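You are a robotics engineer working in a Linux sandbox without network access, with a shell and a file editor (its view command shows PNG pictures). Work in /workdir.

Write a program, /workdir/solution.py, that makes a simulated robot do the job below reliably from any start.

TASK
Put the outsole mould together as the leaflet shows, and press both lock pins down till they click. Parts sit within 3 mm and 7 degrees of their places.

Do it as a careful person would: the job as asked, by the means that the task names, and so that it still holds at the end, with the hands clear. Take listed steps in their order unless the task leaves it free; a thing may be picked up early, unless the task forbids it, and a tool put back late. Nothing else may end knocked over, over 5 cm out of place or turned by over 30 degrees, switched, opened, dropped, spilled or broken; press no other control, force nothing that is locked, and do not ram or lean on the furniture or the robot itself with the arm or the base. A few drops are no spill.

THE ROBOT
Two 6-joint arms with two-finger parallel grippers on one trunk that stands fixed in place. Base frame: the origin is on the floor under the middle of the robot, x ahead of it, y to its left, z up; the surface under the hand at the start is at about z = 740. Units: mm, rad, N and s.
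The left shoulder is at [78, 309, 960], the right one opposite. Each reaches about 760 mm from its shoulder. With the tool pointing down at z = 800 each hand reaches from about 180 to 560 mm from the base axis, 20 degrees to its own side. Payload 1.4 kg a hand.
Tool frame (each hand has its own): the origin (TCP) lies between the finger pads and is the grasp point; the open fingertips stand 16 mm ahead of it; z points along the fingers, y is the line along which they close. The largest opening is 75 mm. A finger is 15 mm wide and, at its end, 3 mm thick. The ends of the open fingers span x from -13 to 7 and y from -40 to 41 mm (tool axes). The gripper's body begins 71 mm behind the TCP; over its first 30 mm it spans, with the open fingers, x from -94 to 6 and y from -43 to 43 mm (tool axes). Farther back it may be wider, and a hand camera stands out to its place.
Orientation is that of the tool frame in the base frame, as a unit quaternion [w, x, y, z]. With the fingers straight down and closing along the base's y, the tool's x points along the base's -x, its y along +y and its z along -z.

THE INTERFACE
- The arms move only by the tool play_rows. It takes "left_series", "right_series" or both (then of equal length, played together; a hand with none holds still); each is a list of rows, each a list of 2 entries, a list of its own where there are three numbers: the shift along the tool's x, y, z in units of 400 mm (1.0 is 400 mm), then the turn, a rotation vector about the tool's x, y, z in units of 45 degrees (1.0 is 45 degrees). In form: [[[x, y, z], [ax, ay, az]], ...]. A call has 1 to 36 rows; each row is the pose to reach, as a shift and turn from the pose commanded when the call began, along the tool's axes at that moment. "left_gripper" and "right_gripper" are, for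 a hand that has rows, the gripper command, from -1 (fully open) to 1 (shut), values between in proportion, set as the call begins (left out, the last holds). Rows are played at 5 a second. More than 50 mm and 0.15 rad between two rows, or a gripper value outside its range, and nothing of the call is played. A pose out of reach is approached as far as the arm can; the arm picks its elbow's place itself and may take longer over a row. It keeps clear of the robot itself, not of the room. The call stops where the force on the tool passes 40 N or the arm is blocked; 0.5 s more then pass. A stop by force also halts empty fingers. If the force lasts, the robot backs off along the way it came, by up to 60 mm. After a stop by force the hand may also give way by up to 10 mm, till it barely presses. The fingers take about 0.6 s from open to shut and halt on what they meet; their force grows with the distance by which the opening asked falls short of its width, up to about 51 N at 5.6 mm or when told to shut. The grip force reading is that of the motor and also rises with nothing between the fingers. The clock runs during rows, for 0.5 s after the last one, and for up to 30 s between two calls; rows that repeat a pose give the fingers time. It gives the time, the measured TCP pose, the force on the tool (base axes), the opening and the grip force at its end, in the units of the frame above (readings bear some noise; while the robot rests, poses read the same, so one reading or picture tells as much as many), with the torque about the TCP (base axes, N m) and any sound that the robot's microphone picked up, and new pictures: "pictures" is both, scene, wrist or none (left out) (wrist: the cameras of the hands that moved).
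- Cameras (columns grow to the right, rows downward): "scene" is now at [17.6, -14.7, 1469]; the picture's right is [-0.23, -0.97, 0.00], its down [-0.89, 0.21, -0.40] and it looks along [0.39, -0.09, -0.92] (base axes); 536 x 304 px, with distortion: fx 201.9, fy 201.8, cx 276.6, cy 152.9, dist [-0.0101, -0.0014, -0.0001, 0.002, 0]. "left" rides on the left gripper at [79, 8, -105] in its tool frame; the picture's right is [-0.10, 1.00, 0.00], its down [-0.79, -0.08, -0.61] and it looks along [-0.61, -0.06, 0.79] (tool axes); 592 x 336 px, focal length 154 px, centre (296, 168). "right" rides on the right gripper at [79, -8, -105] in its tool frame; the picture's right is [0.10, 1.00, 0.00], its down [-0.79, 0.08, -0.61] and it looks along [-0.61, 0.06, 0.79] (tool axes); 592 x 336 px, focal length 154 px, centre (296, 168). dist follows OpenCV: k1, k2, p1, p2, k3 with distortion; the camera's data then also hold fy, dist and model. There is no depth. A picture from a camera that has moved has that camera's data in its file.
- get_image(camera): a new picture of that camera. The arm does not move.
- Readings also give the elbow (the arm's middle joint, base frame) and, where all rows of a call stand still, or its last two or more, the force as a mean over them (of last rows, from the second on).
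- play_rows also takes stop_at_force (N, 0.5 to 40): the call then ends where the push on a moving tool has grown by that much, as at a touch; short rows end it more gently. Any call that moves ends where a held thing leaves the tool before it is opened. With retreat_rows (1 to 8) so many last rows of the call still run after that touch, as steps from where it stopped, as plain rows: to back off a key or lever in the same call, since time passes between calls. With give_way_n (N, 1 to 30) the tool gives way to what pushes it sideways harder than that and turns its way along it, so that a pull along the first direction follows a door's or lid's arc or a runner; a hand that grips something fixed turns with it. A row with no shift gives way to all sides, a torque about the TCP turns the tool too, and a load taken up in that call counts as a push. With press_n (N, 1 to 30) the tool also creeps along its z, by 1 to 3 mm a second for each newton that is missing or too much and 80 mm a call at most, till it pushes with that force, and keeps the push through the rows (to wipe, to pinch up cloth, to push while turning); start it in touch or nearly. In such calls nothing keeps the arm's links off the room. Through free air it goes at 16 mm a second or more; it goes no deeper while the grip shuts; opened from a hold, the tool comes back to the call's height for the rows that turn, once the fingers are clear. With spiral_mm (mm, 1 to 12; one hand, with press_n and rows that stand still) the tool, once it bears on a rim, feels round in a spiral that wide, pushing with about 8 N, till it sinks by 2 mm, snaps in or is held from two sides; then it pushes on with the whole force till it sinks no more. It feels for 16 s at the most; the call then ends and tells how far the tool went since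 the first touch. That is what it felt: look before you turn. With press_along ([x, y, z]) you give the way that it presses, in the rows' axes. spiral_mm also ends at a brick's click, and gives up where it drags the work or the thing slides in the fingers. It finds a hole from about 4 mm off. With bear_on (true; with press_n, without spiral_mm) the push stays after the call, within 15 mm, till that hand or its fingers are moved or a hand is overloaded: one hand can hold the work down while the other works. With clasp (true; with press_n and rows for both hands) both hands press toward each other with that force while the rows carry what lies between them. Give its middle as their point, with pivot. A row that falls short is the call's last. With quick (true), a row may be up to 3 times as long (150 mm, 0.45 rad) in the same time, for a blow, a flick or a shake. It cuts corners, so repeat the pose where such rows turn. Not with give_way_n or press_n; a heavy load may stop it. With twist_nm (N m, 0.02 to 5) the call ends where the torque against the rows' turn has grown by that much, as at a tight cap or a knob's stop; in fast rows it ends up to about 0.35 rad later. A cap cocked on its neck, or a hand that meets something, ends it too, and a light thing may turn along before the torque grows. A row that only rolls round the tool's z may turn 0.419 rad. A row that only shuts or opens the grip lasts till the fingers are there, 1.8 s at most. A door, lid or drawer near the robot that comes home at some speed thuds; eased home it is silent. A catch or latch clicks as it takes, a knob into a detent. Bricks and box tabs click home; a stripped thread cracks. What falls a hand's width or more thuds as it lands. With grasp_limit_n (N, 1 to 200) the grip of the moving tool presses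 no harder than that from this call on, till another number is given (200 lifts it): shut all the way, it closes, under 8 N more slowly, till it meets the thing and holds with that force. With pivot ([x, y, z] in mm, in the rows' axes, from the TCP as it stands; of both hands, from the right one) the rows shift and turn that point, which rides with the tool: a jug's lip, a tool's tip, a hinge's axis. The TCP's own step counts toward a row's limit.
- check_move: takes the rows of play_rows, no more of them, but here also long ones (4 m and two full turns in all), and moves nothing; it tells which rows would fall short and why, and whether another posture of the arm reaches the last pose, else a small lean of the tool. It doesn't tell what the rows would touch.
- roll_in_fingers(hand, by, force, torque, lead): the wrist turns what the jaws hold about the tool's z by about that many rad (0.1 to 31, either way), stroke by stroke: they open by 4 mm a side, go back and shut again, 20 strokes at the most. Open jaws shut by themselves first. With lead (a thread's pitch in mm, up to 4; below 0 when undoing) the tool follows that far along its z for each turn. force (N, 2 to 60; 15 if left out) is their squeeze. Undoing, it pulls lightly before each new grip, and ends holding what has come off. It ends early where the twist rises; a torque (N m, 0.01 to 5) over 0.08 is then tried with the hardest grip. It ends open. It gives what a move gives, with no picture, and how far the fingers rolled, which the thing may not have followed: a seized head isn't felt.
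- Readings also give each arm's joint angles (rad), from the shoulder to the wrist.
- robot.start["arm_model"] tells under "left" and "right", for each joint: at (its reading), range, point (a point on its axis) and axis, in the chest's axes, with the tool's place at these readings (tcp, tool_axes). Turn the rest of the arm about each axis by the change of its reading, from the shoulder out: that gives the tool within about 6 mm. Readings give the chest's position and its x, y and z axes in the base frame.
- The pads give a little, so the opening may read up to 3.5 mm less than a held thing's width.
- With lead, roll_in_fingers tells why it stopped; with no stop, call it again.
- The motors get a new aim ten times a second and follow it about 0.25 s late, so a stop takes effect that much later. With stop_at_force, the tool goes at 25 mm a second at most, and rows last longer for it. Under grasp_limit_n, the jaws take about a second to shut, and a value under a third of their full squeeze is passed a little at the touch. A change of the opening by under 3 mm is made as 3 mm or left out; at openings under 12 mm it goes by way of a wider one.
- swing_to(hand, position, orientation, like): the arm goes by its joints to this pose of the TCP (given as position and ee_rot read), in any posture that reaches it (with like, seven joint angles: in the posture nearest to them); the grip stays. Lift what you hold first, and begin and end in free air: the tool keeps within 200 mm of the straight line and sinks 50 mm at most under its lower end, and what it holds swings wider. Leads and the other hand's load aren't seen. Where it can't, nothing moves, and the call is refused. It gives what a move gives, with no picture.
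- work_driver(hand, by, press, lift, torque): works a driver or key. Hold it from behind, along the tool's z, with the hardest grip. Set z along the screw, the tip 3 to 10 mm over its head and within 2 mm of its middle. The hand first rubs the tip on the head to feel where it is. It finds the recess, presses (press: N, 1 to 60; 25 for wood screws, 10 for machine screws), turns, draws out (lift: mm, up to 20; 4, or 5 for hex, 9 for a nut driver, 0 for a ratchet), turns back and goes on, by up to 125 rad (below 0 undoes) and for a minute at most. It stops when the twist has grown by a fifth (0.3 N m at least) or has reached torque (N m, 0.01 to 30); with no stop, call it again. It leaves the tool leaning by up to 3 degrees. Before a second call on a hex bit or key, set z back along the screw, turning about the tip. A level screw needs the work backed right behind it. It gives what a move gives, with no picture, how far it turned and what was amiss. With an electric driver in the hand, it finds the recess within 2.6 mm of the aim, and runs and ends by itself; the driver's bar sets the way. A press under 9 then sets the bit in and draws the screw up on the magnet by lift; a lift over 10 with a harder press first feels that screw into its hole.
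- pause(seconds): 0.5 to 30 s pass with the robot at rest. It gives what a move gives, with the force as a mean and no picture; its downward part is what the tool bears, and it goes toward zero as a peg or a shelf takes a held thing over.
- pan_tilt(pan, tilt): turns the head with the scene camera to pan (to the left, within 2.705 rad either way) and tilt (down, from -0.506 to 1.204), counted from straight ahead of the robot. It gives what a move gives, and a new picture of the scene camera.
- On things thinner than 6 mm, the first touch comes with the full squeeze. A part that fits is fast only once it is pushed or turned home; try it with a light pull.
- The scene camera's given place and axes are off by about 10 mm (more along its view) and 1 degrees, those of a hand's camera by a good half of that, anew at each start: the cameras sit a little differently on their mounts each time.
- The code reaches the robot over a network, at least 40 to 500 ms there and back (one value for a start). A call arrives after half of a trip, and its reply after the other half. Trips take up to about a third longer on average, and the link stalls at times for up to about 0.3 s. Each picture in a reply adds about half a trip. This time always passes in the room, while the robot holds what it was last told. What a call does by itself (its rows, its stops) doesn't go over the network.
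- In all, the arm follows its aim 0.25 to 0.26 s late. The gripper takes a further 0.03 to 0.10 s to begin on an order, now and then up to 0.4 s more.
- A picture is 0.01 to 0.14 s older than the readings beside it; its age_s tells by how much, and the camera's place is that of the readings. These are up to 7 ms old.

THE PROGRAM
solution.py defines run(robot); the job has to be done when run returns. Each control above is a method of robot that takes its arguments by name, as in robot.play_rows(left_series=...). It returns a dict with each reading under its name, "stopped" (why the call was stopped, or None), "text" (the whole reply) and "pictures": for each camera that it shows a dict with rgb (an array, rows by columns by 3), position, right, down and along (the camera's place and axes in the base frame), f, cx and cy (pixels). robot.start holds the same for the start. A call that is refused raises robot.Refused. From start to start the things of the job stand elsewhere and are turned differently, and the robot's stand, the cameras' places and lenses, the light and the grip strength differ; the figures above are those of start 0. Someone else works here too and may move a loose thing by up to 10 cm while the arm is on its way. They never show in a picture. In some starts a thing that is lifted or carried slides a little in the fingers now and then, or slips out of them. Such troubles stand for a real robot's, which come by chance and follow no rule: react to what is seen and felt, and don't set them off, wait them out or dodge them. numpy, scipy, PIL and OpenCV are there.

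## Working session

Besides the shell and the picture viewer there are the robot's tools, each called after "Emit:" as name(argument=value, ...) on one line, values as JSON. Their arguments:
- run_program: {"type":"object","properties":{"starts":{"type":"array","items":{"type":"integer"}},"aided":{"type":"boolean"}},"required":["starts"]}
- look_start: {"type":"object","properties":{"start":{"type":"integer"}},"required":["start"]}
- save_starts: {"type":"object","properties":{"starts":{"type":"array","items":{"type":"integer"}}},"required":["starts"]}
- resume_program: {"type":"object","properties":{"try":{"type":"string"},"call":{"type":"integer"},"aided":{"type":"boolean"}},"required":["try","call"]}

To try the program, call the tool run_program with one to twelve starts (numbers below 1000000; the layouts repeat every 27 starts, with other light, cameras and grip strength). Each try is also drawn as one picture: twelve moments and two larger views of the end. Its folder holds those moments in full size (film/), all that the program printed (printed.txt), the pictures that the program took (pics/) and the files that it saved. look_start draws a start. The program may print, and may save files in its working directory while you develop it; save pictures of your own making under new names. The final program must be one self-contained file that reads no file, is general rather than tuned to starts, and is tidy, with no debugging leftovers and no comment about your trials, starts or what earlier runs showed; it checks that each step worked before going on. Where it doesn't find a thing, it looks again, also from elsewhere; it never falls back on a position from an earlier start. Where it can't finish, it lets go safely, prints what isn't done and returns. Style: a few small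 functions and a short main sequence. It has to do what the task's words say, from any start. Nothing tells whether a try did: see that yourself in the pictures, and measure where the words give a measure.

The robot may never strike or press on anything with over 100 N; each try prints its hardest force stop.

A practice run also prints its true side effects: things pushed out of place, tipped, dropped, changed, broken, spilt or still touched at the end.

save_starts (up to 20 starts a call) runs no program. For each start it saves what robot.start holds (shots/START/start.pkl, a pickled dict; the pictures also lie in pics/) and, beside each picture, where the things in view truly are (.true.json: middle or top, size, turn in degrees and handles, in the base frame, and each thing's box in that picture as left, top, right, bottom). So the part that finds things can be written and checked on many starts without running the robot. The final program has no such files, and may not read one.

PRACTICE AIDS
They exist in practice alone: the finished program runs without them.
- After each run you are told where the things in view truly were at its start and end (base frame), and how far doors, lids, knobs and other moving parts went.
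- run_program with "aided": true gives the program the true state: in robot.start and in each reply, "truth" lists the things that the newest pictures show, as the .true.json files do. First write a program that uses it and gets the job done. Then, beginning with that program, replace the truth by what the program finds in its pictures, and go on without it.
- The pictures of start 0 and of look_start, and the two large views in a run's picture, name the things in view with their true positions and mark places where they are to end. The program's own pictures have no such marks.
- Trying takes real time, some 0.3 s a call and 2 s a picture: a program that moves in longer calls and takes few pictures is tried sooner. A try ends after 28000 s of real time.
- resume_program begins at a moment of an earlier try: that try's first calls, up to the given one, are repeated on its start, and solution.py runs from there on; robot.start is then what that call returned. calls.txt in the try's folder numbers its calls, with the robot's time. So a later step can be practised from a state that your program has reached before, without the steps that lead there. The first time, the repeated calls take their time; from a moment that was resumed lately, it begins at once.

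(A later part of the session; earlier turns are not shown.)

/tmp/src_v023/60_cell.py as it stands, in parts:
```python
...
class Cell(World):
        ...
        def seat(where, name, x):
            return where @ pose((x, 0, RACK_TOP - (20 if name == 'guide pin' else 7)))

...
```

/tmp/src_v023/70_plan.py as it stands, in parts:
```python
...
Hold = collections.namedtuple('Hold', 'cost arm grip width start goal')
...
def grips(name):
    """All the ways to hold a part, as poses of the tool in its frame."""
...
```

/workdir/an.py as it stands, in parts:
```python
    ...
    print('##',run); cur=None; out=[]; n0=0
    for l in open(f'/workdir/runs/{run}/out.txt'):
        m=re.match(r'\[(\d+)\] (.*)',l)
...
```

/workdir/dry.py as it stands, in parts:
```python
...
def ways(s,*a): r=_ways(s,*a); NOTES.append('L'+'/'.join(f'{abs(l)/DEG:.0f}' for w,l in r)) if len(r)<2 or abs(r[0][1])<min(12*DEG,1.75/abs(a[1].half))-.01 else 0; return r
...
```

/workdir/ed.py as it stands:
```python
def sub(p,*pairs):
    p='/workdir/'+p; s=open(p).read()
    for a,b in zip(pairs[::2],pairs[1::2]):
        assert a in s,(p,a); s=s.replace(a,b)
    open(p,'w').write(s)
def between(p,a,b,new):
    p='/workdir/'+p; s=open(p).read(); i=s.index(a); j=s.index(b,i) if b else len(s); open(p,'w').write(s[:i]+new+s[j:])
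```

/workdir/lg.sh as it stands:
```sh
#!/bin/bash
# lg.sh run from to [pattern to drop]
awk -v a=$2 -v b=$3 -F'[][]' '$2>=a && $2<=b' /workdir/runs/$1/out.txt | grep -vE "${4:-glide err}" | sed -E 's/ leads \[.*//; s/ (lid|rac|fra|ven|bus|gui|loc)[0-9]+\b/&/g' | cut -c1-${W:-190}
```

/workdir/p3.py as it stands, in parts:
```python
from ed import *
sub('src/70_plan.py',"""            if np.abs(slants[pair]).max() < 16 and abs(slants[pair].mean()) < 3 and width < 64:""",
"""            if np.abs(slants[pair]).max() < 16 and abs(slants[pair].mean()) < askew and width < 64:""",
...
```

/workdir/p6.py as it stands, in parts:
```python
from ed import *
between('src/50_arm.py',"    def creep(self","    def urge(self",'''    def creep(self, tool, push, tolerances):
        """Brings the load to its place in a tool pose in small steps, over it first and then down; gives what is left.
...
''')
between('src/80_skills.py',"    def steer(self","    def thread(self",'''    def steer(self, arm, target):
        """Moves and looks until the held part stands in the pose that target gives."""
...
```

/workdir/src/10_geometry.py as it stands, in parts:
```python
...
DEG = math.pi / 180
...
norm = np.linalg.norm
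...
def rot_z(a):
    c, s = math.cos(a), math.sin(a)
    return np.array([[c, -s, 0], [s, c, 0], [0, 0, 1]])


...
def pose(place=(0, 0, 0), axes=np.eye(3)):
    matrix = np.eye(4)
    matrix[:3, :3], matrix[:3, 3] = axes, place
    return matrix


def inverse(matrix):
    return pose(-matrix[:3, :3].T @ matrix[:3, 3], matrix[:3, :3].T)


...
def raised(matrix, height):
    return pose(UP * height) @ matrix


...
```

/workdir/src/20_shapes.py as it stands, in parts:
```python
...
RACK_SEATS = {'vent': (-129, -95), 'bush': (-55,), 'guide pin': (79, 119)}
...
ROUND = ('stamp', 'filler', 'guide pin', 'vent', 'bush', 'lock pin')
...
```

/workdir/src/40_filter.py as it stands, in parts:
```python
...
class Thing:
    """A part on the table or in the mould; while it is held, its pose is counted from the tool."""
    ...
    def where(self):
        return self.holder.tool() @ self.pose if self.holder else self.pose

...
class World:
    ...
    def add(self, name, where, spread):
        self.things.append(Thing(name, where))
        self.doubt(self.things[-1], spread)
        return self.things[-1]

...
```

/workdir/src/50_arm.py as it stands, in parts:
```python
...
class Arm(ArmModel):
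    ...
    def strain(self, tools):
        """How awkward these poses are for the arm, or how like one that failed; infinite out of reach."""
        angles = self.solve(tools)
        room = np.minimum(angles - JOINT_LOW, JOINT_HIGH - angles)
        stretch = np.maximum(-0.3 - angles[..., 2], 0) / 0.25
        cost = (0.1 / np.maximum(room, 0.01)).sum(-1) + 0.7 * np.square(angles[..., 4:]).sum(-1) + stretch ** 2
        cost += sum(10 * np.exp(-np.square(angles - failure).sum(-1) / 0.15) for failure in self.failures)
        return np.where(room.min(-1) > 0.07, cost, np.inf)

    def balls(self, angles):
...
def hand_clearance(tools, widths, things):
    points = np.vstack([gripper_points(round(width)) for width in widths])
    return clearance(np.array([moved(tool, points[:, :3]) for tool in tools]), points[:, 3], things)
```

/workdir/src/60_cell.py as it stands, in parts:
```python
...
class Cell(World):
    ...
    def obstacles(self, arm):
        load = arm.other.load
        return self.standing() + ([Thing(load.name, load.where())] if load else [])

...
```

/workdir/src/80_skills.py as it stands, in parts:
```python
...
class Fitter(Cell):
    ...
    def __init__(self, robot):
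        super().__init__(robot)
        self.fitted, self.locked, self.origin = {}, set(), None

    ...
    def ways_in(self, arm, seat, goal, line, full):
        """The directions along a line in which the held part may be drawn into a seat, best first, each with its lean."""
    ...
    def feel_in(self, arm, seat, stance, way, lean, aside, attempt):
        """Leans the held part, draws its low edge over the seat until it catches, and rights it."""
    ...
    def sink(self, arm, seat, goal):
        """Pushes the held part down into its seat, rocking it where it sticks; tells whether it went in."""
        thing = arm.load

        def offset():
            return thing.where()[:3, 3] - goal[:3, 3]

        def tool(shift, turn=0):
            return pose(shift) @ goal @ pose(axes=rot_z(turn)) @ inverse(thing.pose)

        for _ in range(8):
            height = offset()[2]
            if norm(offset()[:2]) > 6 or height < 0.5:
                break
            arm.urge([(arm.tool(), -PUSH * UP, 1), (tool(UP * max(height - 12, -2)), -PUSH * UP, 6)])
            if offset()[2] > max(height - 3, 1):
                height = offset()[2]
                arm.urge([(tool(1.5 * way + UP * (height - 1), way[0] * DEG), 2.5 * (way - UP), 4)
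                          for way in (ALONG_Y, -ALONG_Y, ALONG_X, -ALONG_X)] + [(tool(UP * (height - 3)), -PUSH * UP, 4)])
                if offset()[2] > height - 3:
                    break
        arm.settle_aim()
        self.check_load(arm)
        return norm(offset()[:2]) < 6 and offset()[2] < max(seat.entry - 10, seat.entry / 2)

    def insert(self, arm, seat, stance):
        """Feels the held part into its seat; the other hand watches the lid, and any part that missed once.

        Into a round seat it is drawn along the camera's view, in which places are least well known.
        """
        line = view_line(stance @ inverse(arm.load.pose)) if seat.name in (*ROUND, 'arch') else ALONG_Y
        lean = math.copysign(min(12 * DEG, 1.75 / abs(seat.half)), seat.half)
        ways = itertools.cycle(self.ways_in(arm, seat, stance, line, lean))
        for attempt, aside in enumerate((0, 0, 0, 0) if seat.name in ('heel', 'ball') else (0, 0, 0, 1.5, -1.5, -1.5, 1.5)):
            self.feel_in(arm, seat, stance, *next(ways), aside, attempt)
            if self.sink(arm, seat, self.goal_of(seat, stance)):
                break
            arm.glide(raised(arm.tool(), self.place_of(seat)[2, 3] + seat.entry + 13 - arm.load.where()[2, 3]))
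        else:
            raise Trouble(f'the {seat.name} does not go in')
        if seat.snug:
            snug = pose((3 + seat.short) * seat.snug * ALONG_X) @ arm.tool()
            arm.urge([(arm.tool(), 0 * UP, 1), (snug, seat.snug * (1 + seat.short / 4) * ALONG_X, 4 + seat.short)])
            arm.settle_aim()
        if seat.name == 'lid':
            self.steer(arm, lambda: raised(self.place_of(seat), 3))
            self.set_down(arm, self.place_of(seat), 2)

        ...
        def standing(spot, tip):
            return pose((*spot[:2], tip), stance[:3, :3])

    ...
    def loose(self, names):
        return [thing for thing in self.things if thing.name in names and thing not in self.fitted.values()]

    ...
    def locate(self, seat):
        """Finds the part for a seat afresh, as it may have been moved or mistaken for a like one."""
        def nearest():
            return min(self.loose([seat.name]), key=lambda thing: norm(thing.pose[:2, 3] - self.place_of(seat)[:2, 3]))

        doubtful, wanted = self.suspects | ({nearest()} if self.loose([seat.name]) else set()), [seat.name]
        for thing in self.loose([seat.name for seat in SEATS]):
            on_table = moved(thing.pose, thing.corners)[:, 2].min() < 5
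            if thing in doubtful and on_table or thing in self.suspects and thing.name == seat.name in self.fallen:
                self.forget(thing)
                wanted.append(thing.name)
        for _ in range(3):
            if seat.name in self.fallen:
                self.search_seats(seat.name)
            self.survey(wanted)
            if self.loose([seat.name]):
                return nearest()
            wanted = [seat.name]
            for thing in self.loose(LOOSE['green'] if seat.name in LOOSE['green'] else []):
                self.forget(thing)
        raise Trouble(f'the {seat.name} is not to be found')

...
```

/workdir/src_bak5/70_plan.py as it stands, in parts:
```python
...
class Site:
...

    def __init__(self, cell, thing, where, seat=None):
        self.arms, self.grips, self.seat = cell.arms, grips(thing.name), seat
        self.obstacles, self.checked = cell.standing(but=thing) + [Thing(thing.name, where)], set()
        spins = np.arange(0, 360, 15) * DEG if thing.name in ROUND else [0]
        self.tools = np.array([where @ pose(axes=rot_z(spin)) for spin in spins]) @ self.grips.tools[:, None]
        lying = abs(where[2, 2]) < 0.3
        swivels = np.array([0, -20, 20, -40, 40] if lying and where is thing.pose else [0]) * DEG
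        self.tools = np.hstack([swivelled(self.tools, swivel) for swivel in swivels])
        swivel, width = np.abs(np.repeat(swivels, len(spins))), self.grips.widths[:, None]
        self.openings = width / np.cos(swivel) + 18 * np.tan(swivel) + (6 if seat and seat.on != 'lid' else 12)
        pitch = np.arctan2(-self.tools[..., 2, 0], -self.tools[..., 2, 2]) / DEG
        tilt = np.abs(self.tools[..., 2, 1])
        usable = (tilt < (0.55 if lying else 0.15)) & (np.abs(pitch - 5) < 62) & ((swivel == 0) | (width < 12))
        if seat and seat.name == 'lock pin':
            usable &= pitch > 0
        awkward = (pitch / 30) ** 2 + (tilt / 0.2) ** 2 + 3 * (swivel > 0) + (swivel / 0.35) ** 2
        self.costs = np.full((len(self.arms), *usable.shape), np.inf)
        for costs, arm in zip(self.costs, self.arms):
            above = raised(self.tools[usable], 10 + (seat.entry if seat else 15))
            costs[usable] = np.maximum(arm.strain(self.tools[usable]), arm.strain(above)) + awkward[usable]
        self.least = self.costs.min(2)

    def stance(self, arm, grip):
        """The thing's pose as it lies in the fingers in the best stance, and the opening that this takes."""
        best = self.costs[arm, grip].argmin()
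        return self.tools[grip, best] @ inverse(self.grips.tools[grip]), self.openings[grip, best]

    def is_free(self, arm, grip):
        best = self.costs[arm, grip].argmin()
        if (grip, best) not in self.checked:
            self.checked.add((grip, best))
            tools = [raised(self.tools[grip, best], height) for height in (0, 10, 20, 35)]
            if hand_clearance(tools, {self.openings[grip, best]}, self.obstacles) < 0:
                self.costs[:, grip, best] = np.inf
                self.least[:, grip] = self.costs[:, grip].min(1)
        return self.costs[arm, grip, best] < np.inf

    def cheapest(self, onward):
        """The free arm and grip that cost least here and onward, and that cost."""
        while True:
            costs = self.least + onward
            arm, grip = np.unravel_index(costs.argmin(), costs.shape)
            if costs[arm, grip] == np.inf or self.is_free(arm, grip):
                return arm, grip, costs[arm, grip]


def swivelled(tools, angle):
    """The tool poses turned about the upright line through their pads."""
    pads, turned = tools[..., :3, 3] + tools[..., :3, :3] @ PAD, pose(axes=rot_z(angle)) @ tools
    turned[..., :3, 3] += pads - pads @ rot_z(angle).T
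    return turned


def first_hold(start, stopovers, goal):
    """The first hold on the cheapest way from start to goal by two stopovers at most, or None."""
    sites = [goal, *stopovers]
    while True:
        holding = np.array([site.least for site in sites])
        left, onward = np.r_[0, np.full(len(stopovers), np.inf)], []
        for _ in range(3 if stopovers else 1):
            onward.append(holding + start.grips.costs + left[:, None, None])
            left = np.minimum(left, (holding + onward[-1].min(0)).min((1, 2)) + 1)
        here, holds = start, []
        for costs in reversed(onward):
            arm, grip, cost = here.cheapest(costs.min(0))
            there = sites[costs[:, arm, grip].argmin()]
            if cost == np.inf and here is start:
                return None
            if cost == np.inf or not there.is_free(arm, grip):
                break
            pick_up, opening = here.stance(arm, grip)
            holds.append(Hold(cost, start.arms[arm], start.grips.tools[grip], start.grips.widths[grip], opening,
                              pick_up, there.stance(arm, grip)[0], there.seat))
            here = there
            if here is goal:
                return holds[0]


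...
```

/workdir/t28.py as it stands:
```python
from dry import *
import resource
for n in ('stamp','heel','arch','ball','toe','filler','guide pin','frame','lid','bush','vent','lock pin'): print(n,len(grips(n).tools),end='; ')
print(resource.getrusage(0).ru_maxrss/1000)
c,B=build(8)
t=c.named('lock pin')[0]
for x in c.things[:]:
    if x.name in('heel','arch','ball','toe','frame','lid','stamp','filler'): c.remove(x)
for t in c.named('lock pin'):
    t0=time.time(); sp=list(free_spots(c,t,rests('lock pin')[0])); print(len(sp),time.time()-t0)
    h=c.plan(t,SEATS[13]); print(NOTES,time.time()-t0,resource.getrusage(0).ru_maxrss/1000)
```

```bash
cd /workdir; W=210 ./lg.sh 072_start15 137 232 | sed -E 's/ (bas|lid|rac|fra|ven|bus|gui|loc|sta|arc|toe|bal|fil)[0-9]+\b//g'
```

```text
[137] look r [-24. 0. 84.] inn [-0.6 -0.8 -0.2] q3 -0.6 | 
[137] == seated True arch [-9.4 -0.6 23.6] yaw 0.4 up [-0.9 -1. ] true err [-0.8 -0.4 0.6] yaw 0 tilt 0
[137] ===== done arch [-11.2 0. 23. ] yaw -0.0 up [-0. 0.] true err [-2.5 0.4 -0. ] yaw 0 tilt 0
[137] ===== 2 heel t 359.5
[139] look r [248. 145. 68.] inn [0.5 -0. -0.3] q3 -0.5 | 
[139]  recognise [244. 157. 0.] heel@125:0.92 heel@170:0.63 heel@-90:0.55 -> heel [239.1 162.7 0. ] yaw 125.0 up [0. 0.] true err [-2.4 3.6 0. ] yaw 124 tilt 0
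[139] == plan heel [239.1 161.9 -0. ] yaw 126.2 up [-0. 0.] true err [-2.3 2.8 -0. ] yaw 124 tilt 0 | r c23.6 w43 p50/50 y116/80 o55 tilt-0.00 -> None [-70. -110. 0.] 5.3s
[141] look r [244. 154. 54.] inn [-1. -0.4 -0.6] hee95 q3 -0.5 | 
[143] look r [242. 155. 39.] inn [-0.2 -0. 0.4] hee81 q3 -0.5 | 
[145] look r [242. 156. 20.] inn [0.1 -0.1 -0.3] hee60 q3 -0.5 | 
[148]  grip 0 moved [0.4 0.3 1. ] w 42.9 T [242.2 156.1 21. ]
[149] look r [242. 156. 20.] inn [-0.2 -0.5 -0.9] hee26 q3 -0.5 | heel [239.8 162. -0.8] up [-0.1 -0. ] yaw 125.8 err [0.3 -0.1 -0.8]
[151] look r [242. 156. 50.] inn [0.1 0.2 0.4] hee28 q3 -0.5 | heel [239.9 162.2 29.9] up [-0.8 -0.3] yaw 126.5 err [0.3 0.1 -0.1]
[154] look r [-71. -117. 36.] inn [1. -0.1 -0.8] hee44 q3 0.1 | heel [-69.1 -110. 16.5] up [-0.4 0.6] yaw 89.7 err [0.4 0.1 -0.5]
[155]  urge lag [1.4 -1.3 1.1] [0.2 -0.3 0.4] F [-1.6 0.4 3.5] heel [-68.6 -111.2 -0.4] up [-0.3 -0.2] yaw 90.5 err [0.9 0.8 -1.4] 
[157]  grip 50.9 moved [0. 0. 0.] w 50.9 T [-70.7 -117.4 20. ]
[160] look r [-72. -118. 49.] inn [-0.9 -0.4 0.5] hee71 q3 0.1 | 
[163] look l [-58. -102. 68.] inn [0.7 -0. 0. ] q3 -0.2 | 
[163]  recognise [-68. -108. 0.] heel@75:0.87 heel@110:0.85 arch@-100:0.50 -> heel [-69.3 -110.9 0. ] yaw 75.0 up [0. 0.] true err [0.3 0.2 0. ] yaw 78 tilt 0
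[166] look r [87. -77. 63.] inn [0. 0.6 -0.1] hee84 q3 -0.2 | 
[166]  recognise [96. -101. 0.] filler@-0:0.95 -> filler [94.9 -100. 0. ] yaw 0.0 up [0. 0.] true err [-1.4 1. 0. ] yaw 229 tilt 0
[166] == plan heel [-69.6 -111.4 0.1] yaw 78.9 up [-0. 0.] true err [-0. -0.3 0.1] yaw 78 tilt 0 | l c10.6 w44 p40/40 y94/15 o56 tilt-0.00 -> heel [-52. 0. 23.] 1.6s
[169] look l [-70. -118. 60.] inn [0.8 0.2 1.3] hee79 q3 0.3 | 
[171] look l [-69. -118. 42.] inn [-0.1 -0.5 -0.7] hee52 q3 0.3 | 
[174] look l [-69. -118. 24.] inn [-1.8 1.1 -0.3] hee34 q3 0.3 | 
[177]  grip 0 moved [0.1 -0.5 0.8] w 0.0 T [-69. -118. 24.4]
[178]  grip 55.5 moved [0. 0. 0.] w 55.0 T [-69. -118. 24.4]
[178] TROUBLE the heel is not between the fingers
[178] == recover 55.0
[183] look l [-54. -111. 70.] inn [0.2 -0.6 -0.3] q3 -0.3 | 
[183]  recognise [-69. -80. 0.] heel@85:0.82 ball@-15:0.57 toe@-60:0.49 -> heel [-69.6 -83.5 0. ] yaw 85.0 up [0. 0.] true err [-0. 1.6 0. ] yaw 84 tilt 0
[183] == plan heel [-69.6 -84.8 -0. ] yaw 84.4 up [-0. 0.] true err [-0. 0.3 -0. ] yaw 84 tilt 0 | l c15.0 w43 p15/15 y84/30 o55 tilt-0.00 -> None [-70. -110. 0.] 9.8s
[185] look l [-69. -85. 57.] inn [0.6 -0.4 0.1] hee81 q3 -0.4 | 
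[187] look l [-69. -86. 40.] inn [0.4 0.5 0.3] hee78 q3 -0.4 | 
[190] look l [-70. -87. 19.] inn [-0.7 -0.3 -0.8] hee50 q3 -0.4 | 
[193]  grip 0 moved [-0.1 -0.4 -0.8] w 43.2 T [-70.3 -87.6 18.6]
[194] look l [-70. -87. 19.] inn [-0. 0.2 0.3] hee55 q3 -0.4 | heel [-69.9 -84.5 0.3] up [0.1 0.3] yaw 84.5 err [-0.3 0.7 0.3]
[196] look l [-71. -88. 47.] inn [-0.2 0.2 0.2] hee60 q3 -0.4 | heel [-70.3 -84.9 28.4] up [0.2 0.8] yaw 84.3 err [0.3 0.3 -0.6]
[199] look l [-73. -109. 40.] inn [0.9 0.6 1. ] hee82 q3 -0.2 | heel [-70.8 -107.5 20.8] up [0.2 -0.1] yaw 30.0 err [-0.1 0.6 -0.2]
[200]  urge lag [0.1 -0.2 2.6] [0.2 0.1 -0.2] F [-1.2 -0.3 3.9] heel [-69.9 -110.1 1.1] up [0.1 -0.2] yaw 29.8 err [0.8 1. 1.1] 
[202]  grip 51.2 moved [0. 0. 0.] w 51.2 T [-72.9 -111.4 19.9]
[205] look l [-73. -111. 49.] inn [-0.7 -0.1 -0.3] hee88 q3 -0.2 | 
[209] look r [-57. -123. 66.] inn [0.4 -0.6 -0.4] q3 0.5 | 
[209]  recognise [-71. -107. 0.] heel@30:0.65 heel@-55:0.59 arch@30:0.54 -> heel [-73.4 -107.5 0. ] yaw 30.0 up [0. 0.] true err [-2.7 3.6 0. ] yaw 29 tilt 0
[209] == plan heel [-72.2 -110. -0. ] yaw 29.1 up [-0. -0.] true err [-1.5 1.2 -0. ] yaw 29 tilt 0 | l c10.1 w44 p40/40 y44/15 o56 tilt0.00 -> heel [-52. 0. 23.] 0.9s
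[213] look l [-79. -115. 59.] inn [-0.2 0.1 0.4] hee0 q3 0.4 | 
[213] TROUBLE the heel is not where it was
[213] == recover 55.0
[220] look r [-86. -111. 69.] inn [-0.1 0.3 -0.2] q3 -0.5 | 
[220]  recognise [-99. -140. 0.] heel@35:0.85 arch@-135:0.62 heel@135:0.52 -> heel [-96. -156.4 0. ] yaw 35.0 up [0. 0.] true err [-0.3 -1.3 0. ] yaw 31 tilt 0
[220] == plan heel [-96.9 -155.7 0. ] yaw 31.6 up [-0. -0.] true err [-1.2 -0.6 0. ] yaw 31 tilt 0 | r c11.4 w43 p40/40 y-158/170 o55 tilt-0.00 -> heel [-52. 0. 23.] 1.2s
[222] look r [-87. -156. 58.] inn [0.8 0.6 0.5] hee75 q3 -0.1 | 
[225] look r [-86. -152. 41.] inn [0.3 -0.6 -0.4] hee89 q3 -0.1 | 
[227] look r [-86. -152. 23.] inn [-0.7 0.4 0.4] hee83 q3 -0.1 | 
[230]  grip 0 moved [-0. 0.1 -0. ] w 43.8 T [-86.3 -151.9 23.2]
[231] look r [-86. -152. 23.] inn [-0. -0.1 -0.1] hee65 q3 -0.1 | heel [-96.3 -157. -0.1] up [-0.4 0.6] yaw 29.6 err [-1.7 -0.7 -0.1]
```

```bash
cd /workdir; cat > e.py <<'EOF'
from ed import *
p='src/70_plan.py'
between(p,"    def __init__(self, cell, thing, where, seat=None):","    def cheapest(",'''    def __init__(self, cell, thing, where, seat=None):
        self.arms, self.grips, self.seat = cell.arms, grips(thing.name), seat
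        self.obstacles, self.checked = cell.standing(but=thing) + [Thing(thing.name, where)], set()
        lying = abs(where[2, 2]) < 0.3
        spins = np.arange(0, 360, 15) * DEG if thing.name in ROUND else [0]
        swivels = np.array([0, -20, 20, -40, 40] if lying and where is thing.pose else [0]) * DEG
        self.stances = [(where @ pose(axes=rot_z(spin)), swivel) for swivel in swivels for spin in spins]
        tools = np.stack([swivelled(spun @ self.grips.tools, swivel) for spun, swivel in self.stances], 1)
        swivel, width = np.abs(np.repeat(swivels, len(spins))), self.grips.widths[:, None]
        pitch, tilt = np.arctan2(-tools[..., 2, 0], -tools[..., 2, 2]) / DEG, np.abs(tools[..., 2, 1])
        usable = (tilt < (0.55 if lying else 0.15)) & (np.abs(pitch - 5) < 62) & ((swivel == 0) | (width < 12))
        if seat and seat.name == 'lock pin':
            usable &= pitch > 0
        awkward = (pitch / 30) ** 2 + (tilt / 0.2) ** 2 + 3 * (swivel > 0) + (swivel / 0.35) ** 2
        self.costs = np.full((len(self.arms), *usable.shape), np.inf, np.float32)
        for costs, arm in zip(self.costs, self.arms):
            above = raised(tools[usable], 10 + (seat.entry if seat else 15))
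            costs[usable] = np.maximum(arm.strain(tools[usable]), arm.strain(above)) + awkward[usable]
        self.least = self.costs.min(2)

    def stance(self, arm, grip):
        """The tool's pose in the best stance, and the opening that this takes."""
        spun, swivel = self.stances[self.costs[arm, grip].argmin()]
        spare = 18 * abs(math.tan(swivel)) + (6 if self.seat and self.seat.on != 'lid' else 12)
        return swivelled(spun @ self.grips.tools[grip], swivel), self.grips.widths[grip] / math.cos(swivel) + spare

    def is_free(self, arm, grip):
        best = self.costs[arm, grip].argmin()
        if (grip, best) not in self.checked:
            self.checked.add((grip, best))
            tool, opening = self.stance(arm, grip)
            if (hand_clearance([raised(tool, height) for height in (0, 10, 20, 35)], {opening}, self.obstacles) < 0
                    or hand_clearance([tool], {self.grips.widths[grip] - 1}, self.obstacles[:-1]) < 0):
                self.costs[:, grip, best] = np.inf
                self.least[:, grip] = self.costs[:, grip].min(1)
        return self.costs[arm, grip, best] < np.inf

''')
sub(p,"""        left, onward = np.r_[0, np.full(len(stopovers), np.inf)], []
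""","""        left, onward = np.float32([0] + [np.inf] * len(stopovers)), []
""","start.grips.costs + left","np.float32(start.grips.costs) + left",
"""            pick_up, opening = here.stance(arm, grip)
            holds.append(Hold(cost, start.arms[arm], start.grips.tools[grip], start.grips.widths[grip], opening,
                              pick_up, there.stance(arm, grip)[0], there.seat))
""","""            (first, opening), (last, _) = here.stance(arm, grip), there.stance(arm, grip)
            tool = start.grips.tools[grip]
            holds.append(Hold(cost, start.arms[arm], tool, start.grips.widths[grip], opening,
                              first @ inverse(tool), last @ inverse(tool), there.seat))
""")
sub('src/50_arm.py',"""        stretch = np.maximum(-0.3 - angles[..., 2], 0) / 0.25
        cost = (0.1 / np.maximum(room, 0.01)).sum(-1) + 0.7 * np.square(angles[..., 4:]).sum(-1) + stretch ** 2
""","""        cost = (0.1 / np.maximum(room, 0.01)).sum(-1) + 0.7 * np.square(angles[..., 4:]).sum(-1)
        for stretched, scale in ((-0.3, 0.25), (-0.85, 0.07)):
            cost += np.square(np.maximum(stretched - angles[..., 2], 0) / scale)
""")
p='src/80_skills.py'
sub(p,"if norm(offset()[:2]) > 6 or","if norm(offset()[:2]) > 9 or","return norm(offset()[:2]) < 6 and","return norm(offset()[:2]) < 9 and",
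"""        ways = itertools.cycle(self.ways_in(arm, seat, stance, line, lean))
""","",
"""            self.feel_in(arm, seat, stance, *next(ways), aside, attempt)
""","""            ways = self.ways_in(arm, seat, stance, line, lean)
            self.feel_in(arm, seat, stance, *ways[attempt % len(ways)], aside, attempt)
""",
"""        doubtful, wanted = self.suspects | ({nearest()} if self.loose([seat.name]) else set()), [seat.name]
""","""        doubtful, wanted = set(self.suspects), [seat.name]
        if self.loose([seat.name]) and seat.name not in RACK_SEATS:
            doubtful.add(nearest())
""")
EOF
python3 e.py; sed -i 's/: c.remove(x)/: c.things.remove(x)/' t28.py; python3 t28.py; cat src/30_vision.py | sed -n 120,203p
```

```text
stamp 273; heel 5922; arch 7812; ball 9954; toe 2772; filler 42; guide pin 903; frame 3906; lid 1134; bush 273; vent 273; lock pin 966; 152.756
283 0.21164941787719727
        lines = pixels[:, None] + normals[:, None] * steps[:, None]
        colours = sampled(self.rgb, lines)
        rise = norm(colours[:, 2:] - colours[:, :-2], axis=2)
        level = (norm(colours[:, :-6], axis=2) + norm(colours[:, 6:], axis=2)) / 2 + 30
        before, here, after = rise[:, 1:-3], rise[:, 2:-2], rise[:, 3:-1]
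        clear = ramp(here / level, 0.02, 0.16 if tone in ('', 'pale', 'paper', 'dark') else 0.07) * (here >= before) * (here > after)
        if tone not in ('', 'steel'):
            tones = sampled(self.tones[tone], lines)
            clear = clear * ramp(tones[:, :-6] - tones[:, 6:], -0.05 if tone in GREYS else 0.05, 0.3)
        steps = steps[3:-3]
        best = (clear * np.sqrt(here) * np.exp(-0.5 * (steps / spread[:, None]) ** 2)).argmax(1)
        before, here, after, clear = (a[np.arange(len(best)), best] for a in (before, here, after, clear))
        fine = 0.25 * (before - after) / np.minimum(before - 2 * here + after, -1e-6)
        return steps[best] + np.clip(fine, -0.5, 0.5), clear * (np.abs(steps[best]) < 2.5 * spread + 1)

    def plan_view(self, tone, middle, radius, height, step, known):
        """A tone on a level square seen from above: 1 where it is, -1 where not, 0 where unseen or known."""
        marks = 2 * self.tones[tone] - 1
        for thing in known:
            corners = moved(thing.where(), thing.corners)
            corners = corners[moved(inverse(self.camera), corners)[:, 2] > 15]
            if len(corners) and (tone in GREYS or thing.prisms[0].tone not in GREYS):
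                hull = cv2.convexHull(np.int32(np.round(self.pixels(corners))))
                cv2.fillPoly(marks, [hull], 0)
                cv2.polylines(marks, [hull], True, 0, 4)
        offsets = np.arange(-round(radius / step), round(radius / step) + 1) * step
        points = np.stack(np.broadcast_arrays(middle[0] + offsets, middle[1] + offsets[:, None], height), -1)
        plan = sampled(marks, self.pixels(points)) * self.shows(points)
        if radius < 150:
            plan[plan < 0] *= ~hidden(points[plan < 0], self.camera[:3, 3], known)
        return plan

    def shadow(self, points, height):
        """Where the points appear in a plan view at this height."""
        eye = self.camera[:3, 3]
        return (eye + (points - eye) * (height - eye[2]) / np.minimum(points[:, 2:] - eye[2], -5))[:, :2]

    def stencil(self, prisms, where, spot, radius, step):
        """Weights that add up to 1 over a plan view about the spot in which just these prisms stand out."""
        side = 2 * round(radius / step) + 1
        mask = np.zeros((side, side), np.uint8)

        def cells(loop, z):
            flat = self.shadow(moved(where, np.c_[loop, np.full(len(loop), z)]), spot[2])
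            return np.int32(np.round(((flat - spot[:2]) / step + side // 2) * 16))

        for prism in prisms:
            loops = [cells(prism.outline, prism.top)]
            if prism.shows == 'silhouette':
                loops = [cv2.convexHull(np.vstack(loops + [cells(prism.outline, prism.bottom)]))]
            elif prism.bottom == 0:
                loops += [cells(hole, prism.top) for hole in prism.holes]
            cv2.fillPoly(mask, loops, 1, shift=4)
        brush = cv2.getStructuringElement(cv2.MORPH_ELLIPSE, (7, 7))
        outer, inner = cv2.dilate(mask, brush) - mask, mask - cv2.erode(mask, brush, iterations=2)
        return np.float32(inner / max(inner.sum(), 1) - outer / max(outer.sum(), 1)) / 2

    def search(self, name, guess, spot, radius, turns, known=(), more_views=()):
        """The best match for each turn of a guess about a spot, shifted within a radius; best first."""
        prisms = [prism for prism in SHAPES[name] if prism.tone]
        corners = moved(guess, corner_points(prisms))
        spot = np.array([*spot[:2], moved(guess, UP * prisms[0].top)[2]])
        margin = norm(self.shadow(corners, spot[2]) - spot[:2], axis=1).max() * 1.1 + 12
        step = 2.0 if margin > 120 else 1.0
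        margin = round(min(margin, 250) / step) * step
        tones = {prism.tone: [like for like in prisms if like.tone == prism.tone] for prism in prisms}
        plans = [np.mean([view.plan_view(tone, spot, radius + margin, spot[2], step, known)
                          for view in (self, *more_views)], 0) for tone in tones]
        found = []
        for turn in turns:
            where = pose(spot, rot_z(turn)) @ pose(-spot) @ guess
            scores = sum(share * cv2.matchTemplate(plan, self.stencil(alike, where, spot, margin, step), cv2.TM_CCORR)
                         for share, alike, plan in zip((1,) if len(tones) == 1 else (0.7, 0.3), tones.values(), plans))
            _, score, _, cell = cv2.minMaxLoc(scores)
            found.append((score, pose([*(np.array(cell) - len(scores) // 2) * step, 0]) @ where))
        return sorted(found, key=lambda match: -match[0])

    def blobs(self, tone, known):
        """Area and middle of the patches of a tone on the table that the known things do not explain."""
        plan = np.uint8(self.plan_view(tone, (0, 0), 500, 8, 2, known) > 0.1)
        _, _, stats, middles = cv2.connectedComponentsWithStats(plan)
        return [(4 * area, middle) for area, middle in zip(stats[1:, 4], 2 * middles[1:] - 500)
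                if area > 10 and middle[0] < TABLE_END and TABLE_FRONT < middle[1] < 275
                and norm(middle - self.camera[:2, 3]) < 430]Traceback (most recent call last):
  File "/workdir/t28.py", line 11, in <module>
    h=c.plan(t,SEATS[13]); print(NOTES,time.time()-t0,resource.getrusage(0).ru_maxrss/1000)
  File "/workdir/dry.py", line 40, in plan
    t0=time.time(); h=_plan(s,thing,seat)
                      ~~~~~^^^^^^^^^^^^^^
  File "/workdir/src/80_skills.py", line 332, in plan
    start, goal = Site(self, thing, thing.pose), Site(self, thing, self.place_of(seat), seat)
                                                                   ~~~~~~~~~~~~~^^^^^^
  File "/workdir/src/80_skills.py", line 59, in place_of
    return self.named(seat.on)[0].pose @ pose(seat.place)
           ~~~~~~~~~~~~~~~~~~~^^^
IndexError: list index out of range
```

```bash
cd /workdir; cat src/40_filter.py
```

```text
# ---------------------------------------------------------------- what is where

ARM_ERRORS = {
    'stand': np.array([100, 100, 2.5, 0.4 * DEG, 0.4 * DEG, 1 * DEG]),
    'offset': np.array([1.5, 2, 2, 2.5, 2.5, 2.5]) * DEG,
    'sag': np.array([0, 0.08, 0.15, 0.4, 0.4, 0.4]) * DEG,
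    'play': np.array([0.05, 0.03, 0.03, 0.05, 0.05, 0.05]) * DEG,
    'lash': np.array([0, 0, 0, 0.08, 0.08, 0.08]) * DEG,
    'wobble': np.array([0.1, 0.08, 0.08, 0.15, 0.15, 0.15]) * DEG,
    'mount': np.array([6, 6, 8, 0.5 * DEG, 0.5 * DEG, 0.5 * DEG])}
USUAL_ERRORS = {
    'sag': np.array([0, 0.02, 0.04, 0.35, 0.45, 0.3]) * DEG,
    'play': np.array([-0.15, -0.02, 0, -0.03, -0.04, -0.03]) * DEG,
    'lash': np.array([0, 0, 0, 0.09, 0.08, 0.08]) * DEG}
# How far the outline of a thing may be shifted and swollen in one picture (pixels), and its size be off (mm²).
OUTLINE_ERRORS = np.array([0.16, 0.16, 1.4, 70])
TABLE_HEIGHT = 740
ALUMINIUM = 2.65e-5  # N per mm³


def matched(misfits, clear):
    """How well each edge of a thing was found; its outline as a whole may have swollen or shrunk a little."""
    swelling = np.clip(misfits @ clear / (clear.sum() + 4), -0.8, 0.8)
    return clear * (np.abs(misfits - swelling) < 1)


class ArmModel:
    """Where an arm's tool and camera truly are, given its joint readings."""

    def __init__(self, name, reading):
        self.name, self.side = name, 1 if name == 'left' else -1
        self.shoulder = pose((60, 300 * self.side, 960))
        self.stand = pose((0, -520, -TABLE_HEIGHT), rot_z(90 * DEG)) @ self.shoulder
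        self.errors = {key: np.zeros(6) + USUAL_ERRORS.get(key, 0) for key in ARM_ERRORS}
        self.table_hue = self.table_light = self.angles = self.load = self.other = None
        self.direction, self.travel = np.zeros(6), np.zeros(6)
        self.read(reading)

    def read(self, reading):
        j, mirror = reading[self.name + '_joint angles'], -self.side
        angles = np.array([mirror * j[0], j[1], j[3] - 90 * DEG, j[4], mirror * (90 * DEG - j[5]), mirror * j[6]])
        if self.angles is not None:
            self.direction = np.clip(self.direction + (angles - self.angles) / (0.2 * DEG), -1, 1)
            self.travel += np.abs(angles - self.angles)
        self.angles, self.width = angles, reading[self.name + '_width']

    def causes(self, angles):
        """What each kind of joint error is proportional to."""
        load = gravity_torques(angles)
        return {'offset': 1, 'sag': load, 'play': self.direction, 'lash': np.tanh(load / 0.08), 'wobble': 1}

    def bias(self, angles):
        return sum(self.errors[key] * cause for key, cause in self.causes(angles).items())

    def root(self):
        return nudged(self.stand, self.errors['stand'])

    def tool(self, angles=None):
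        angles = self.angles if angles is None else angles
        return self.root() @ chain(angles + self.bias(angles))[0]

    def mount(self):
        along, right = np.array([-0.609, -0.06 * self.side, 0.791]), np.array([-0.098 * self.side, 0.995, 0])
        axes = Rotation.from_matrix(np.c_[right, np.cross(along, right), along]).as_matrix()
        return nudged(pose((79.3, 7.8 * self.side, -105.4), axes), self.errors['mount'])


class Thing:
    """A part on the table or in the mould; while it is held, its pose is counted from the tool."""

    def __init__(self, name, where):
        self.name, self.prisms, self.pose, self.holder = name, SHAPES[name], where, None
        self.corners = corner_points(self.prisms)
        self.middle = (self.corners.max(0) + self.corners.min(0)) / 2
        self.extent = self.corners.max(0) - self.middle
        self.weight = ALUMINIUM * sum(prism.volume for prism in self.prisms)

    def where(self):
        return self.holder.tool() @ self.pose if self.holder else self.pose

    def top(self):
        return moved(self.where(), UP * self.prisms[0].top)


class World:
    """A Kalman filter over the arms' errors and the things' poses, fed with edges in pictures."""

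    def __init__(self, arms):
        self.arms, self.things, self.slots, self.covariance = arms, [], {}, np.zeros((0, 0))
        for arm, other in zip(arms, arms[::-1]):
            arm.other = other
            for key, spread in ARM_ERRORS.items():
                self.doubt((arm, key), spread)
        self.base = self.add('base', pose(), np.zeros(6))

    def doubt(self, key, spread, afresh=False):
        """Adds uncertainty to an entry of the filter, or starts the entry afresh."""
        if key not in self.slots:
            self.slots[key] = slice(len(self.covariance), len(self.covariance) + len(spread))
            self.covariance = np.pad(self.covariance, (0, len(spread)))
        slot = self.slots[key]
        if afresh:
            self.covariance[slot, :] = self.covariance[:, slot] = 0
        self.covariance[slot, slot] += np.diag(np.square(spread)) if np.ndim(spread) == 1 else spread @ spread.T

    def add(self, name, where, spread):
        self.things.append(Thing(name, where))
        self.doubt(self.things[-1], spread)
        return self.things[-1]

    def remove(self, thing):
        gone = self.slots.pop(thing)
        self.things.remove(thing)
        self.covariance = np.delete(np.delete(self.covariance, gone, 0), gone, 1)
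        self.slots = {key: slice(6 * k, 6 * k + 6) for k, key in enumerate(self.slots)}

    def shift(self, change):
        for key, slot in self.slots.items():
            if isinstance(key, Thing):
                key.pose = nudged(key.pose, change[slot]) if change[slot].any() else key.pose
            else:
                key[0].errors[key[1]] += change[slot]

    def age(self, arm):
        """Lets the arm's wobble drift by as much as its joints have moved."""
        kept = np.exp(-0.06 - arm.travel.sum() / 2 - arm.travel / (0.05, 0.4, 0.4, 0.4, 0.2, 0.2))
        slot = self.slots[arm, 'wobble']
        self.covariance[slot, :] *= kept[:, None]
        self.covariance[:, slot] *= kept
        arm.errors['wobble'] *= kept
        self.doubt((arm, 'wobble'), ARM_ERRORS['wobble'] * np.sqrt(1 - kept ** 2))
        arm.travel = np.zeros(6)

    def tool_rates(self, arm):
        """The tool's twist for each entry of the filter."""
        rates, root = np.zeros((6, len(self.covariance))), arm.root()
        joints = np.kron(np.eye(2), root[:3, :3]) @ jacobian(arm.angles + arm.bias(arm.angles))
        for key, cause in arm.causes(arm.angles).items():
            rates[:, self.slots[arm, key]] = joints * cause
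        rates[:, self.slots[arm, 'stand']] = carried_twist(root, arm.tool())
        return rates

    def hand_over(self, thing, arm):
        """Counts a thing's pose from this arm's tool from now on, or from the mould if arm is None."""
        tool, where, slot = (arm or thing.holder).tool(), thing.where(), self.slots[thing]
        rates = carried_twist(tool, where) @ self.tool_rates(arm or thing.holder)
        turn, change = np.kron(np.eye(2), tool[:3, :3]), np.eye(len(self.covariance))
        change[slot] = turn.T @ (change[slot] - rates) if arm else turn @ change[slot] + rates
        self.covariance = change @ self.covariance @ change.T
        (arm or thing.holder).load = thing if arm else None
        thing.holder, thing.pose = arm, inverse(tool) @ where if arm else where

    def visible_edges(self, view, thing):
        """Rows of point, direction and outer side for the thing's edges in view, and their tones.

        A plate's outline against another plate is left out, and at the pocket's rim its top edge stands in for it.
        """
        where, eye = thing.where(), view.camera[:3, 3]
        rows, tones = [], []
        for prism in thing.prisms:
            if prism.tone:
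                edges = prism.edges(moved(inverse(where), eye))
                rows.append(edges[:, :9])
                tones += ['' if hole else prism.tone for hole in edges[:, 9]]
        rows, tones = np.vstack(rows).reshape(-1, 3, 3) @ where[:3, :3].T, np.array(tones, str)
        rows[:, 0] += where[:3, 3]
        seen = np.ones(len(rows), bool)
        if thing.name in PLATE_X:
            sunk = self.base.prisms[0].distance(rows[:, 0]) < 2.5
            rows[sunk, 0] += thing.prisms[0].top * where[:3, 2]
            tones[sunk] = ''
            plates = [other for other in self.things if other is not thing and other.name in PLATE_X]
            seen = sunk | ~hidden(3 * rows[:, 0] - 2 * eye, eye, plates)
        seen &= view.shows(rows[:, 0])
        seen[seen] = ~hidden(rows[seen, 0], eye, self.things)
        return rows[seen], tones[seen]

    @staticmethod
    def finger_edges(view):
        rows = []
        for side in (-1, 1):
            for line, outward in ((FINGER_RIDGE, (0.3, side, 0.5)), (FINGER_BACK, (-1, -side, 0.5)),
                                  (FINGER_END, (1, 0, 1))):
                line = finger_points(line, view.arm.width, side)
                for a, b in zip(line, line[1:]):
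                    count = int(norm(b - a) / 6) + 3
                    rows += [(a + (b - a) * (k + 0.5) / count, unit(b - a), outward) for k in range(count)]
        rows = np.array(rows) @ view.tool[:3, :3].T
        rows[:, 0] += view.tool[:3, 3]
        return rows, np.full(len(rows), 'dark')

    def edge_rates(self, view, thing, rows):
        """Each edge's pixel, and how far it moves for each outline error and each entry of the filter."""
        points, along, outward = rows.transpose(1, 0, 2)
        arm, axes, rays = view.arm, view.camera[:3, :3], points - view.camera[:3, 3]
        planes = np.cross(along, rays)
        planes *= np.sign((planes * outward).sum(1))[:, None] / norm(planes @ axes[:, :2], axis=1)[:, None]
        pixels, normals = view.pixels(points), planes @ axes[:, :2]
        gain = planes * view.focal / (rays @ axes[:, 2:])

        def about(frame, axes=np.eye(4)):
            return np.hstack([gain, np.cross(points - frame[:3, 3], gain)]) @ np.kron(np.eye(2), axes[:3, :3])

        holder = thing.holder if thing else arm
        rates = np.zeros((len(points), len(self.covariance)))
        if holder is not arm:
            rates -= about(view.tool) @ self.tool_rates(arm)
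            if holder:
                rates += about(holder.tool()) @ self.tool_rates(holder)
        if thing:
            rates[:, self.slots[thing]] += about(thing.where(), holder.tool() if holder else np.eye(4))
        rates[:, self.slots[arm, 'mount']] -= about(view.camera, view.tool)
        farther = (moved(thing.where(), thing.middle) - view.camera[:3, 3]) / thing.extent.max() ** 2 if thing else 0 * UP
        return pixels, np.c_[normals, np.ones(len(points)), gain @ farther], rates

    def measure(self, view, thing, covariance, narrowing):
        """Looks for a thing's edges near their expected places; None stands for the fingers."""
        rows, tones = self.visible_edges(view, thing) if thing else self.finger_edges(view)
        pixels, normals, rates = self.edge_rates(view, thing, rows)
        spread = np.clip(np.sqrt(np.abs((rates @ covariance * rates).sum(1))) * narrowing, 0.9, 6)
        offsets, clear = np.zeros((2, len(rows)))
        for tone in set(tones):
            k = tones == tone
            offsets[k], clear[k] = view.edge_offsets(pixels[k], normals[k, :2], tone, spread[k])
        return rates, normals, offsets, clear, spread

    def observe(self, view, things, hint=None, least=-1):
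        """Fits the things to the picture; gives the share of each one's edges that was found (-1: unseen).

        hint is an entry of the filter and a change to it from which the fit begins. The fit is taken
        back if the share of all edges is under least, and the second result tells whether it was kept.
        """
        prior, total = self.covariance, np.zeros(len(self.covariance))
        if hint:
            total[self.slots[hint[0]]] = hint[1]
            self.shift(total)
            view.place()
        for narrowing in (1.3, 0.7, 0.35, 0.15, 0):
            measured = [self.measure(view, thing, prior, narrowing) for thing in things]
            step = np.zeros(len(prior))
            for round_ in range(3):
                weight, pull = np.zeros_like(prior), np.zeros(len(prior))
                for rates, normals, offsets, clear, spread in measured:
                    misfit = (offsets - rates @ step) / (spread * (1.5, 0.8, 0.6)[round_])
                    shares = clear / (1 + misfit ** 2) / spread * min(2, 120 / (len(clear) + 1))
                    both = np.c_[rates, normals, offsets]
                    sums = both.T @ (both * shares[:, None])
                    own = slice(len(prior), -1)
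                    sums -= sums[:, own] @ np.linalg.solve(sums[own, own] + np.diag(OUTLINE_ERRORS ** -2.0), sums[own])
                    weight += sums[:len(prior), :len(prior)]
                    pull += sums[:len(prior), -1]
                posterior = np.linalg.solve(np.eye(len(prior)) + prior @ weight, prior)
                step = posterior @ (pull + weight @ total) - total
            self.shift(step)
            total += step
            view.place()
        found = [matched(offsets - rates @ step, clear) for rates, _, offsets, clear, _ in measured]
        kept = sum(map(sum, found)) > least * sum(map(len, found))
        if kept:
            self.covariance = (posterior + posterior.T) / 2
        else:
            self.shift(-total)
            view.place()
        return [edges.mean() if len(edges) > 8 else -1 for edges in found], kept

    def find_fingers(self, view):
        """Learns how the camera sits on its mount from where the fingers stand in the picture."""
        rows, _ = self.finger_edges(view)
        normals = self.edge_rates(view, None, rows)[1][:, :2]
        shifts = np.mgrid[-18:19:2, -18:19:2, -22:23:2].reshape(3, -1).T
        pixels = view.pixels(rows[:, 0] - (shifts @ view.tool[:3, :3].T)[:, None])
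        light = np.log(view.rgb[..., 1] + 10)
        contrast = np.clip(sampled(light, pixels + 2.5 * normals) - sampled(light, pixels - 2.5 * normals), -0.5, 0.5)
        hint = (view.arm, 'mount'), np.r_[shifts[contrast.sum(1).argmax()], 0, 0, 0]
        return self.observe(view, [None], hint)[0][0]

    def find_base(self, view):
        """Ties the arm to the mould by the base in the picture; tells whether it was found."""
        found = view.search('base', pose(), (0, 0), 160, np.arange(-12, 13, 3) * DEG)[0][1]
        root = view.arm.root()
        hint = (view.arm, 'stand'), twist_between(root, inverse(found) @ root)
        return self.observe(view, [self.base], hint, least=0.55)[0][0] >= 0.55
```

```bash
cd /workdir; sed -i 's/h=c.plan(t,SEATS\[13\])/c.add("lid",pose((0,0,50)),0); c.add("frame",pose((0,0,28)),0); h=c.plan(t,SEATS[13])/' t28.py; python3 t28.py; (./par.sh 2>/dev/null; cat par.sh) | head
```

```text
stamp 273; heel 5922; arch 7812; ball 9954; toe 2772; filler 42; guide pin 903; frame 3906; lid 1134; bush 273; vent 273; lock pin 966; 152.328
283 0.22367215156555176
['l0/0c15>[ 122 -205](5s) o32w20t0.0'] 5.465166091918945 213.392
283 0.2555110454559326
['l0/0c15>[ 122 -205](5s) o32w20t0.0', 'l15/15c15>[ 192 -205](6s) o32w20t0.0'] 5.761372327804565 215.184
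  File "/workdir/replay.py", line 80, in <module>
    P0=dict(P);H0=dict(HOOK);E0={k:v.copy() for k,v in ARM_ERRORS.items()}
            ^
NameError: name 'P' is not defined. Did you mean: 'UP'?
#!/bin/bash
# par.sh runs variant...
export OMP_NUM_THREADS=1 OPENBLAS_NUM_THREADS=1; R=$1; shift
printf '%s\0' "$@" | xargs -0 -P2 -I{} sh -c 'python3 /workdir/replay.py "$0" "$1" 2>&1 | tail -4' $R {}
```

```bash
cd /workdir; grep -H -B3 "slipped out" runs/*/out.txt | cut -c1-200 | sed -E 's/ (bas|lid|rac|fra|ven|bus|gui|loc|sta|arc|toe|bal|fil|hee)[0-9]+\b//g; s/runs\///; s/\/out.txt//' | tail -60; grep -l "===== 8 frame" runs/*/out.txt | wc -l; grep -l "===== 0 stamp" runs/*/out.txt | wc -l
```

```text
15
22
```

```bash
cd /workdir; grep -H "TROUBLE" runs/0[3-7]*/out.txt | sed -E 's/runs\///; s/\/out.txt//' | cut -c1-110 | awk -F'TROUBLE' '{print $2}' | cut -c1-50 | sort | uniq -c | sort -rn | head -30; grep -H "== recover" runs/0[3-7]*/out.txt | awk '$NF<2' | head -20; grep -H "SOUND heard" runs/0[3-7]*/out.txt | grep -v snap | cut -c1-150 | head -20
```

```text
     16  the guide pin is not where it was
     14  no hand can take the vent
     12  the left arm fell short: out of reach
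     10  the right arm fell short: out of reach
      9  the lock pin is not where it was
      8  no hand can reach the vent
      8  no hand can reach the lock pin
      7  no hand can take the toe
      6  the vent is not in its place
      5  the stamp is not where it was
      5  the lid is not to be found
      4  the vent is not where it was
      4  the toe does not go in
      4  the lock pin is not between the fingers
      4  the guide pin is not between the fingers
      3  the lock pin is not in its place
      3  the heel is not between the fingers
      3  the guide pin is not in its place
      2  the toe is not between the fingers
      2  the lock pin does not go in
      2  the left arm fell short: stopped in row 5 (left h
      2  no hand can look there
      1  the vent is not between the fingers
      1  the toe is not in its place
      1  the stamp is not in its place
      1  the right arm fell short: stopped in row 2 (right
      1  the lid is not where it was
      1  the lid is not in its place
      1  the left arm was stopped: None
      1  the left arm fell short: stopped in row 6 (left h
runs/032_start2/out.txt:[101] == recover 0.0
runs/050_start2/out.txt:[1353] == recover 0.0
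runs/062_start12/out.txt:[424] == recover 0.0
runs/062_start9/out.txt:[220] == recover 0.0
runs/044_start1/out.txt:[754] SOUND heard: thud
runs/062_start9/out.txt:[673] SOUND heard: thud
runs/066_start9/out.txt:[15] SOUND heard: thud, thud
runs/067_start9/out.txt:[33] SOUND heard: thud
```

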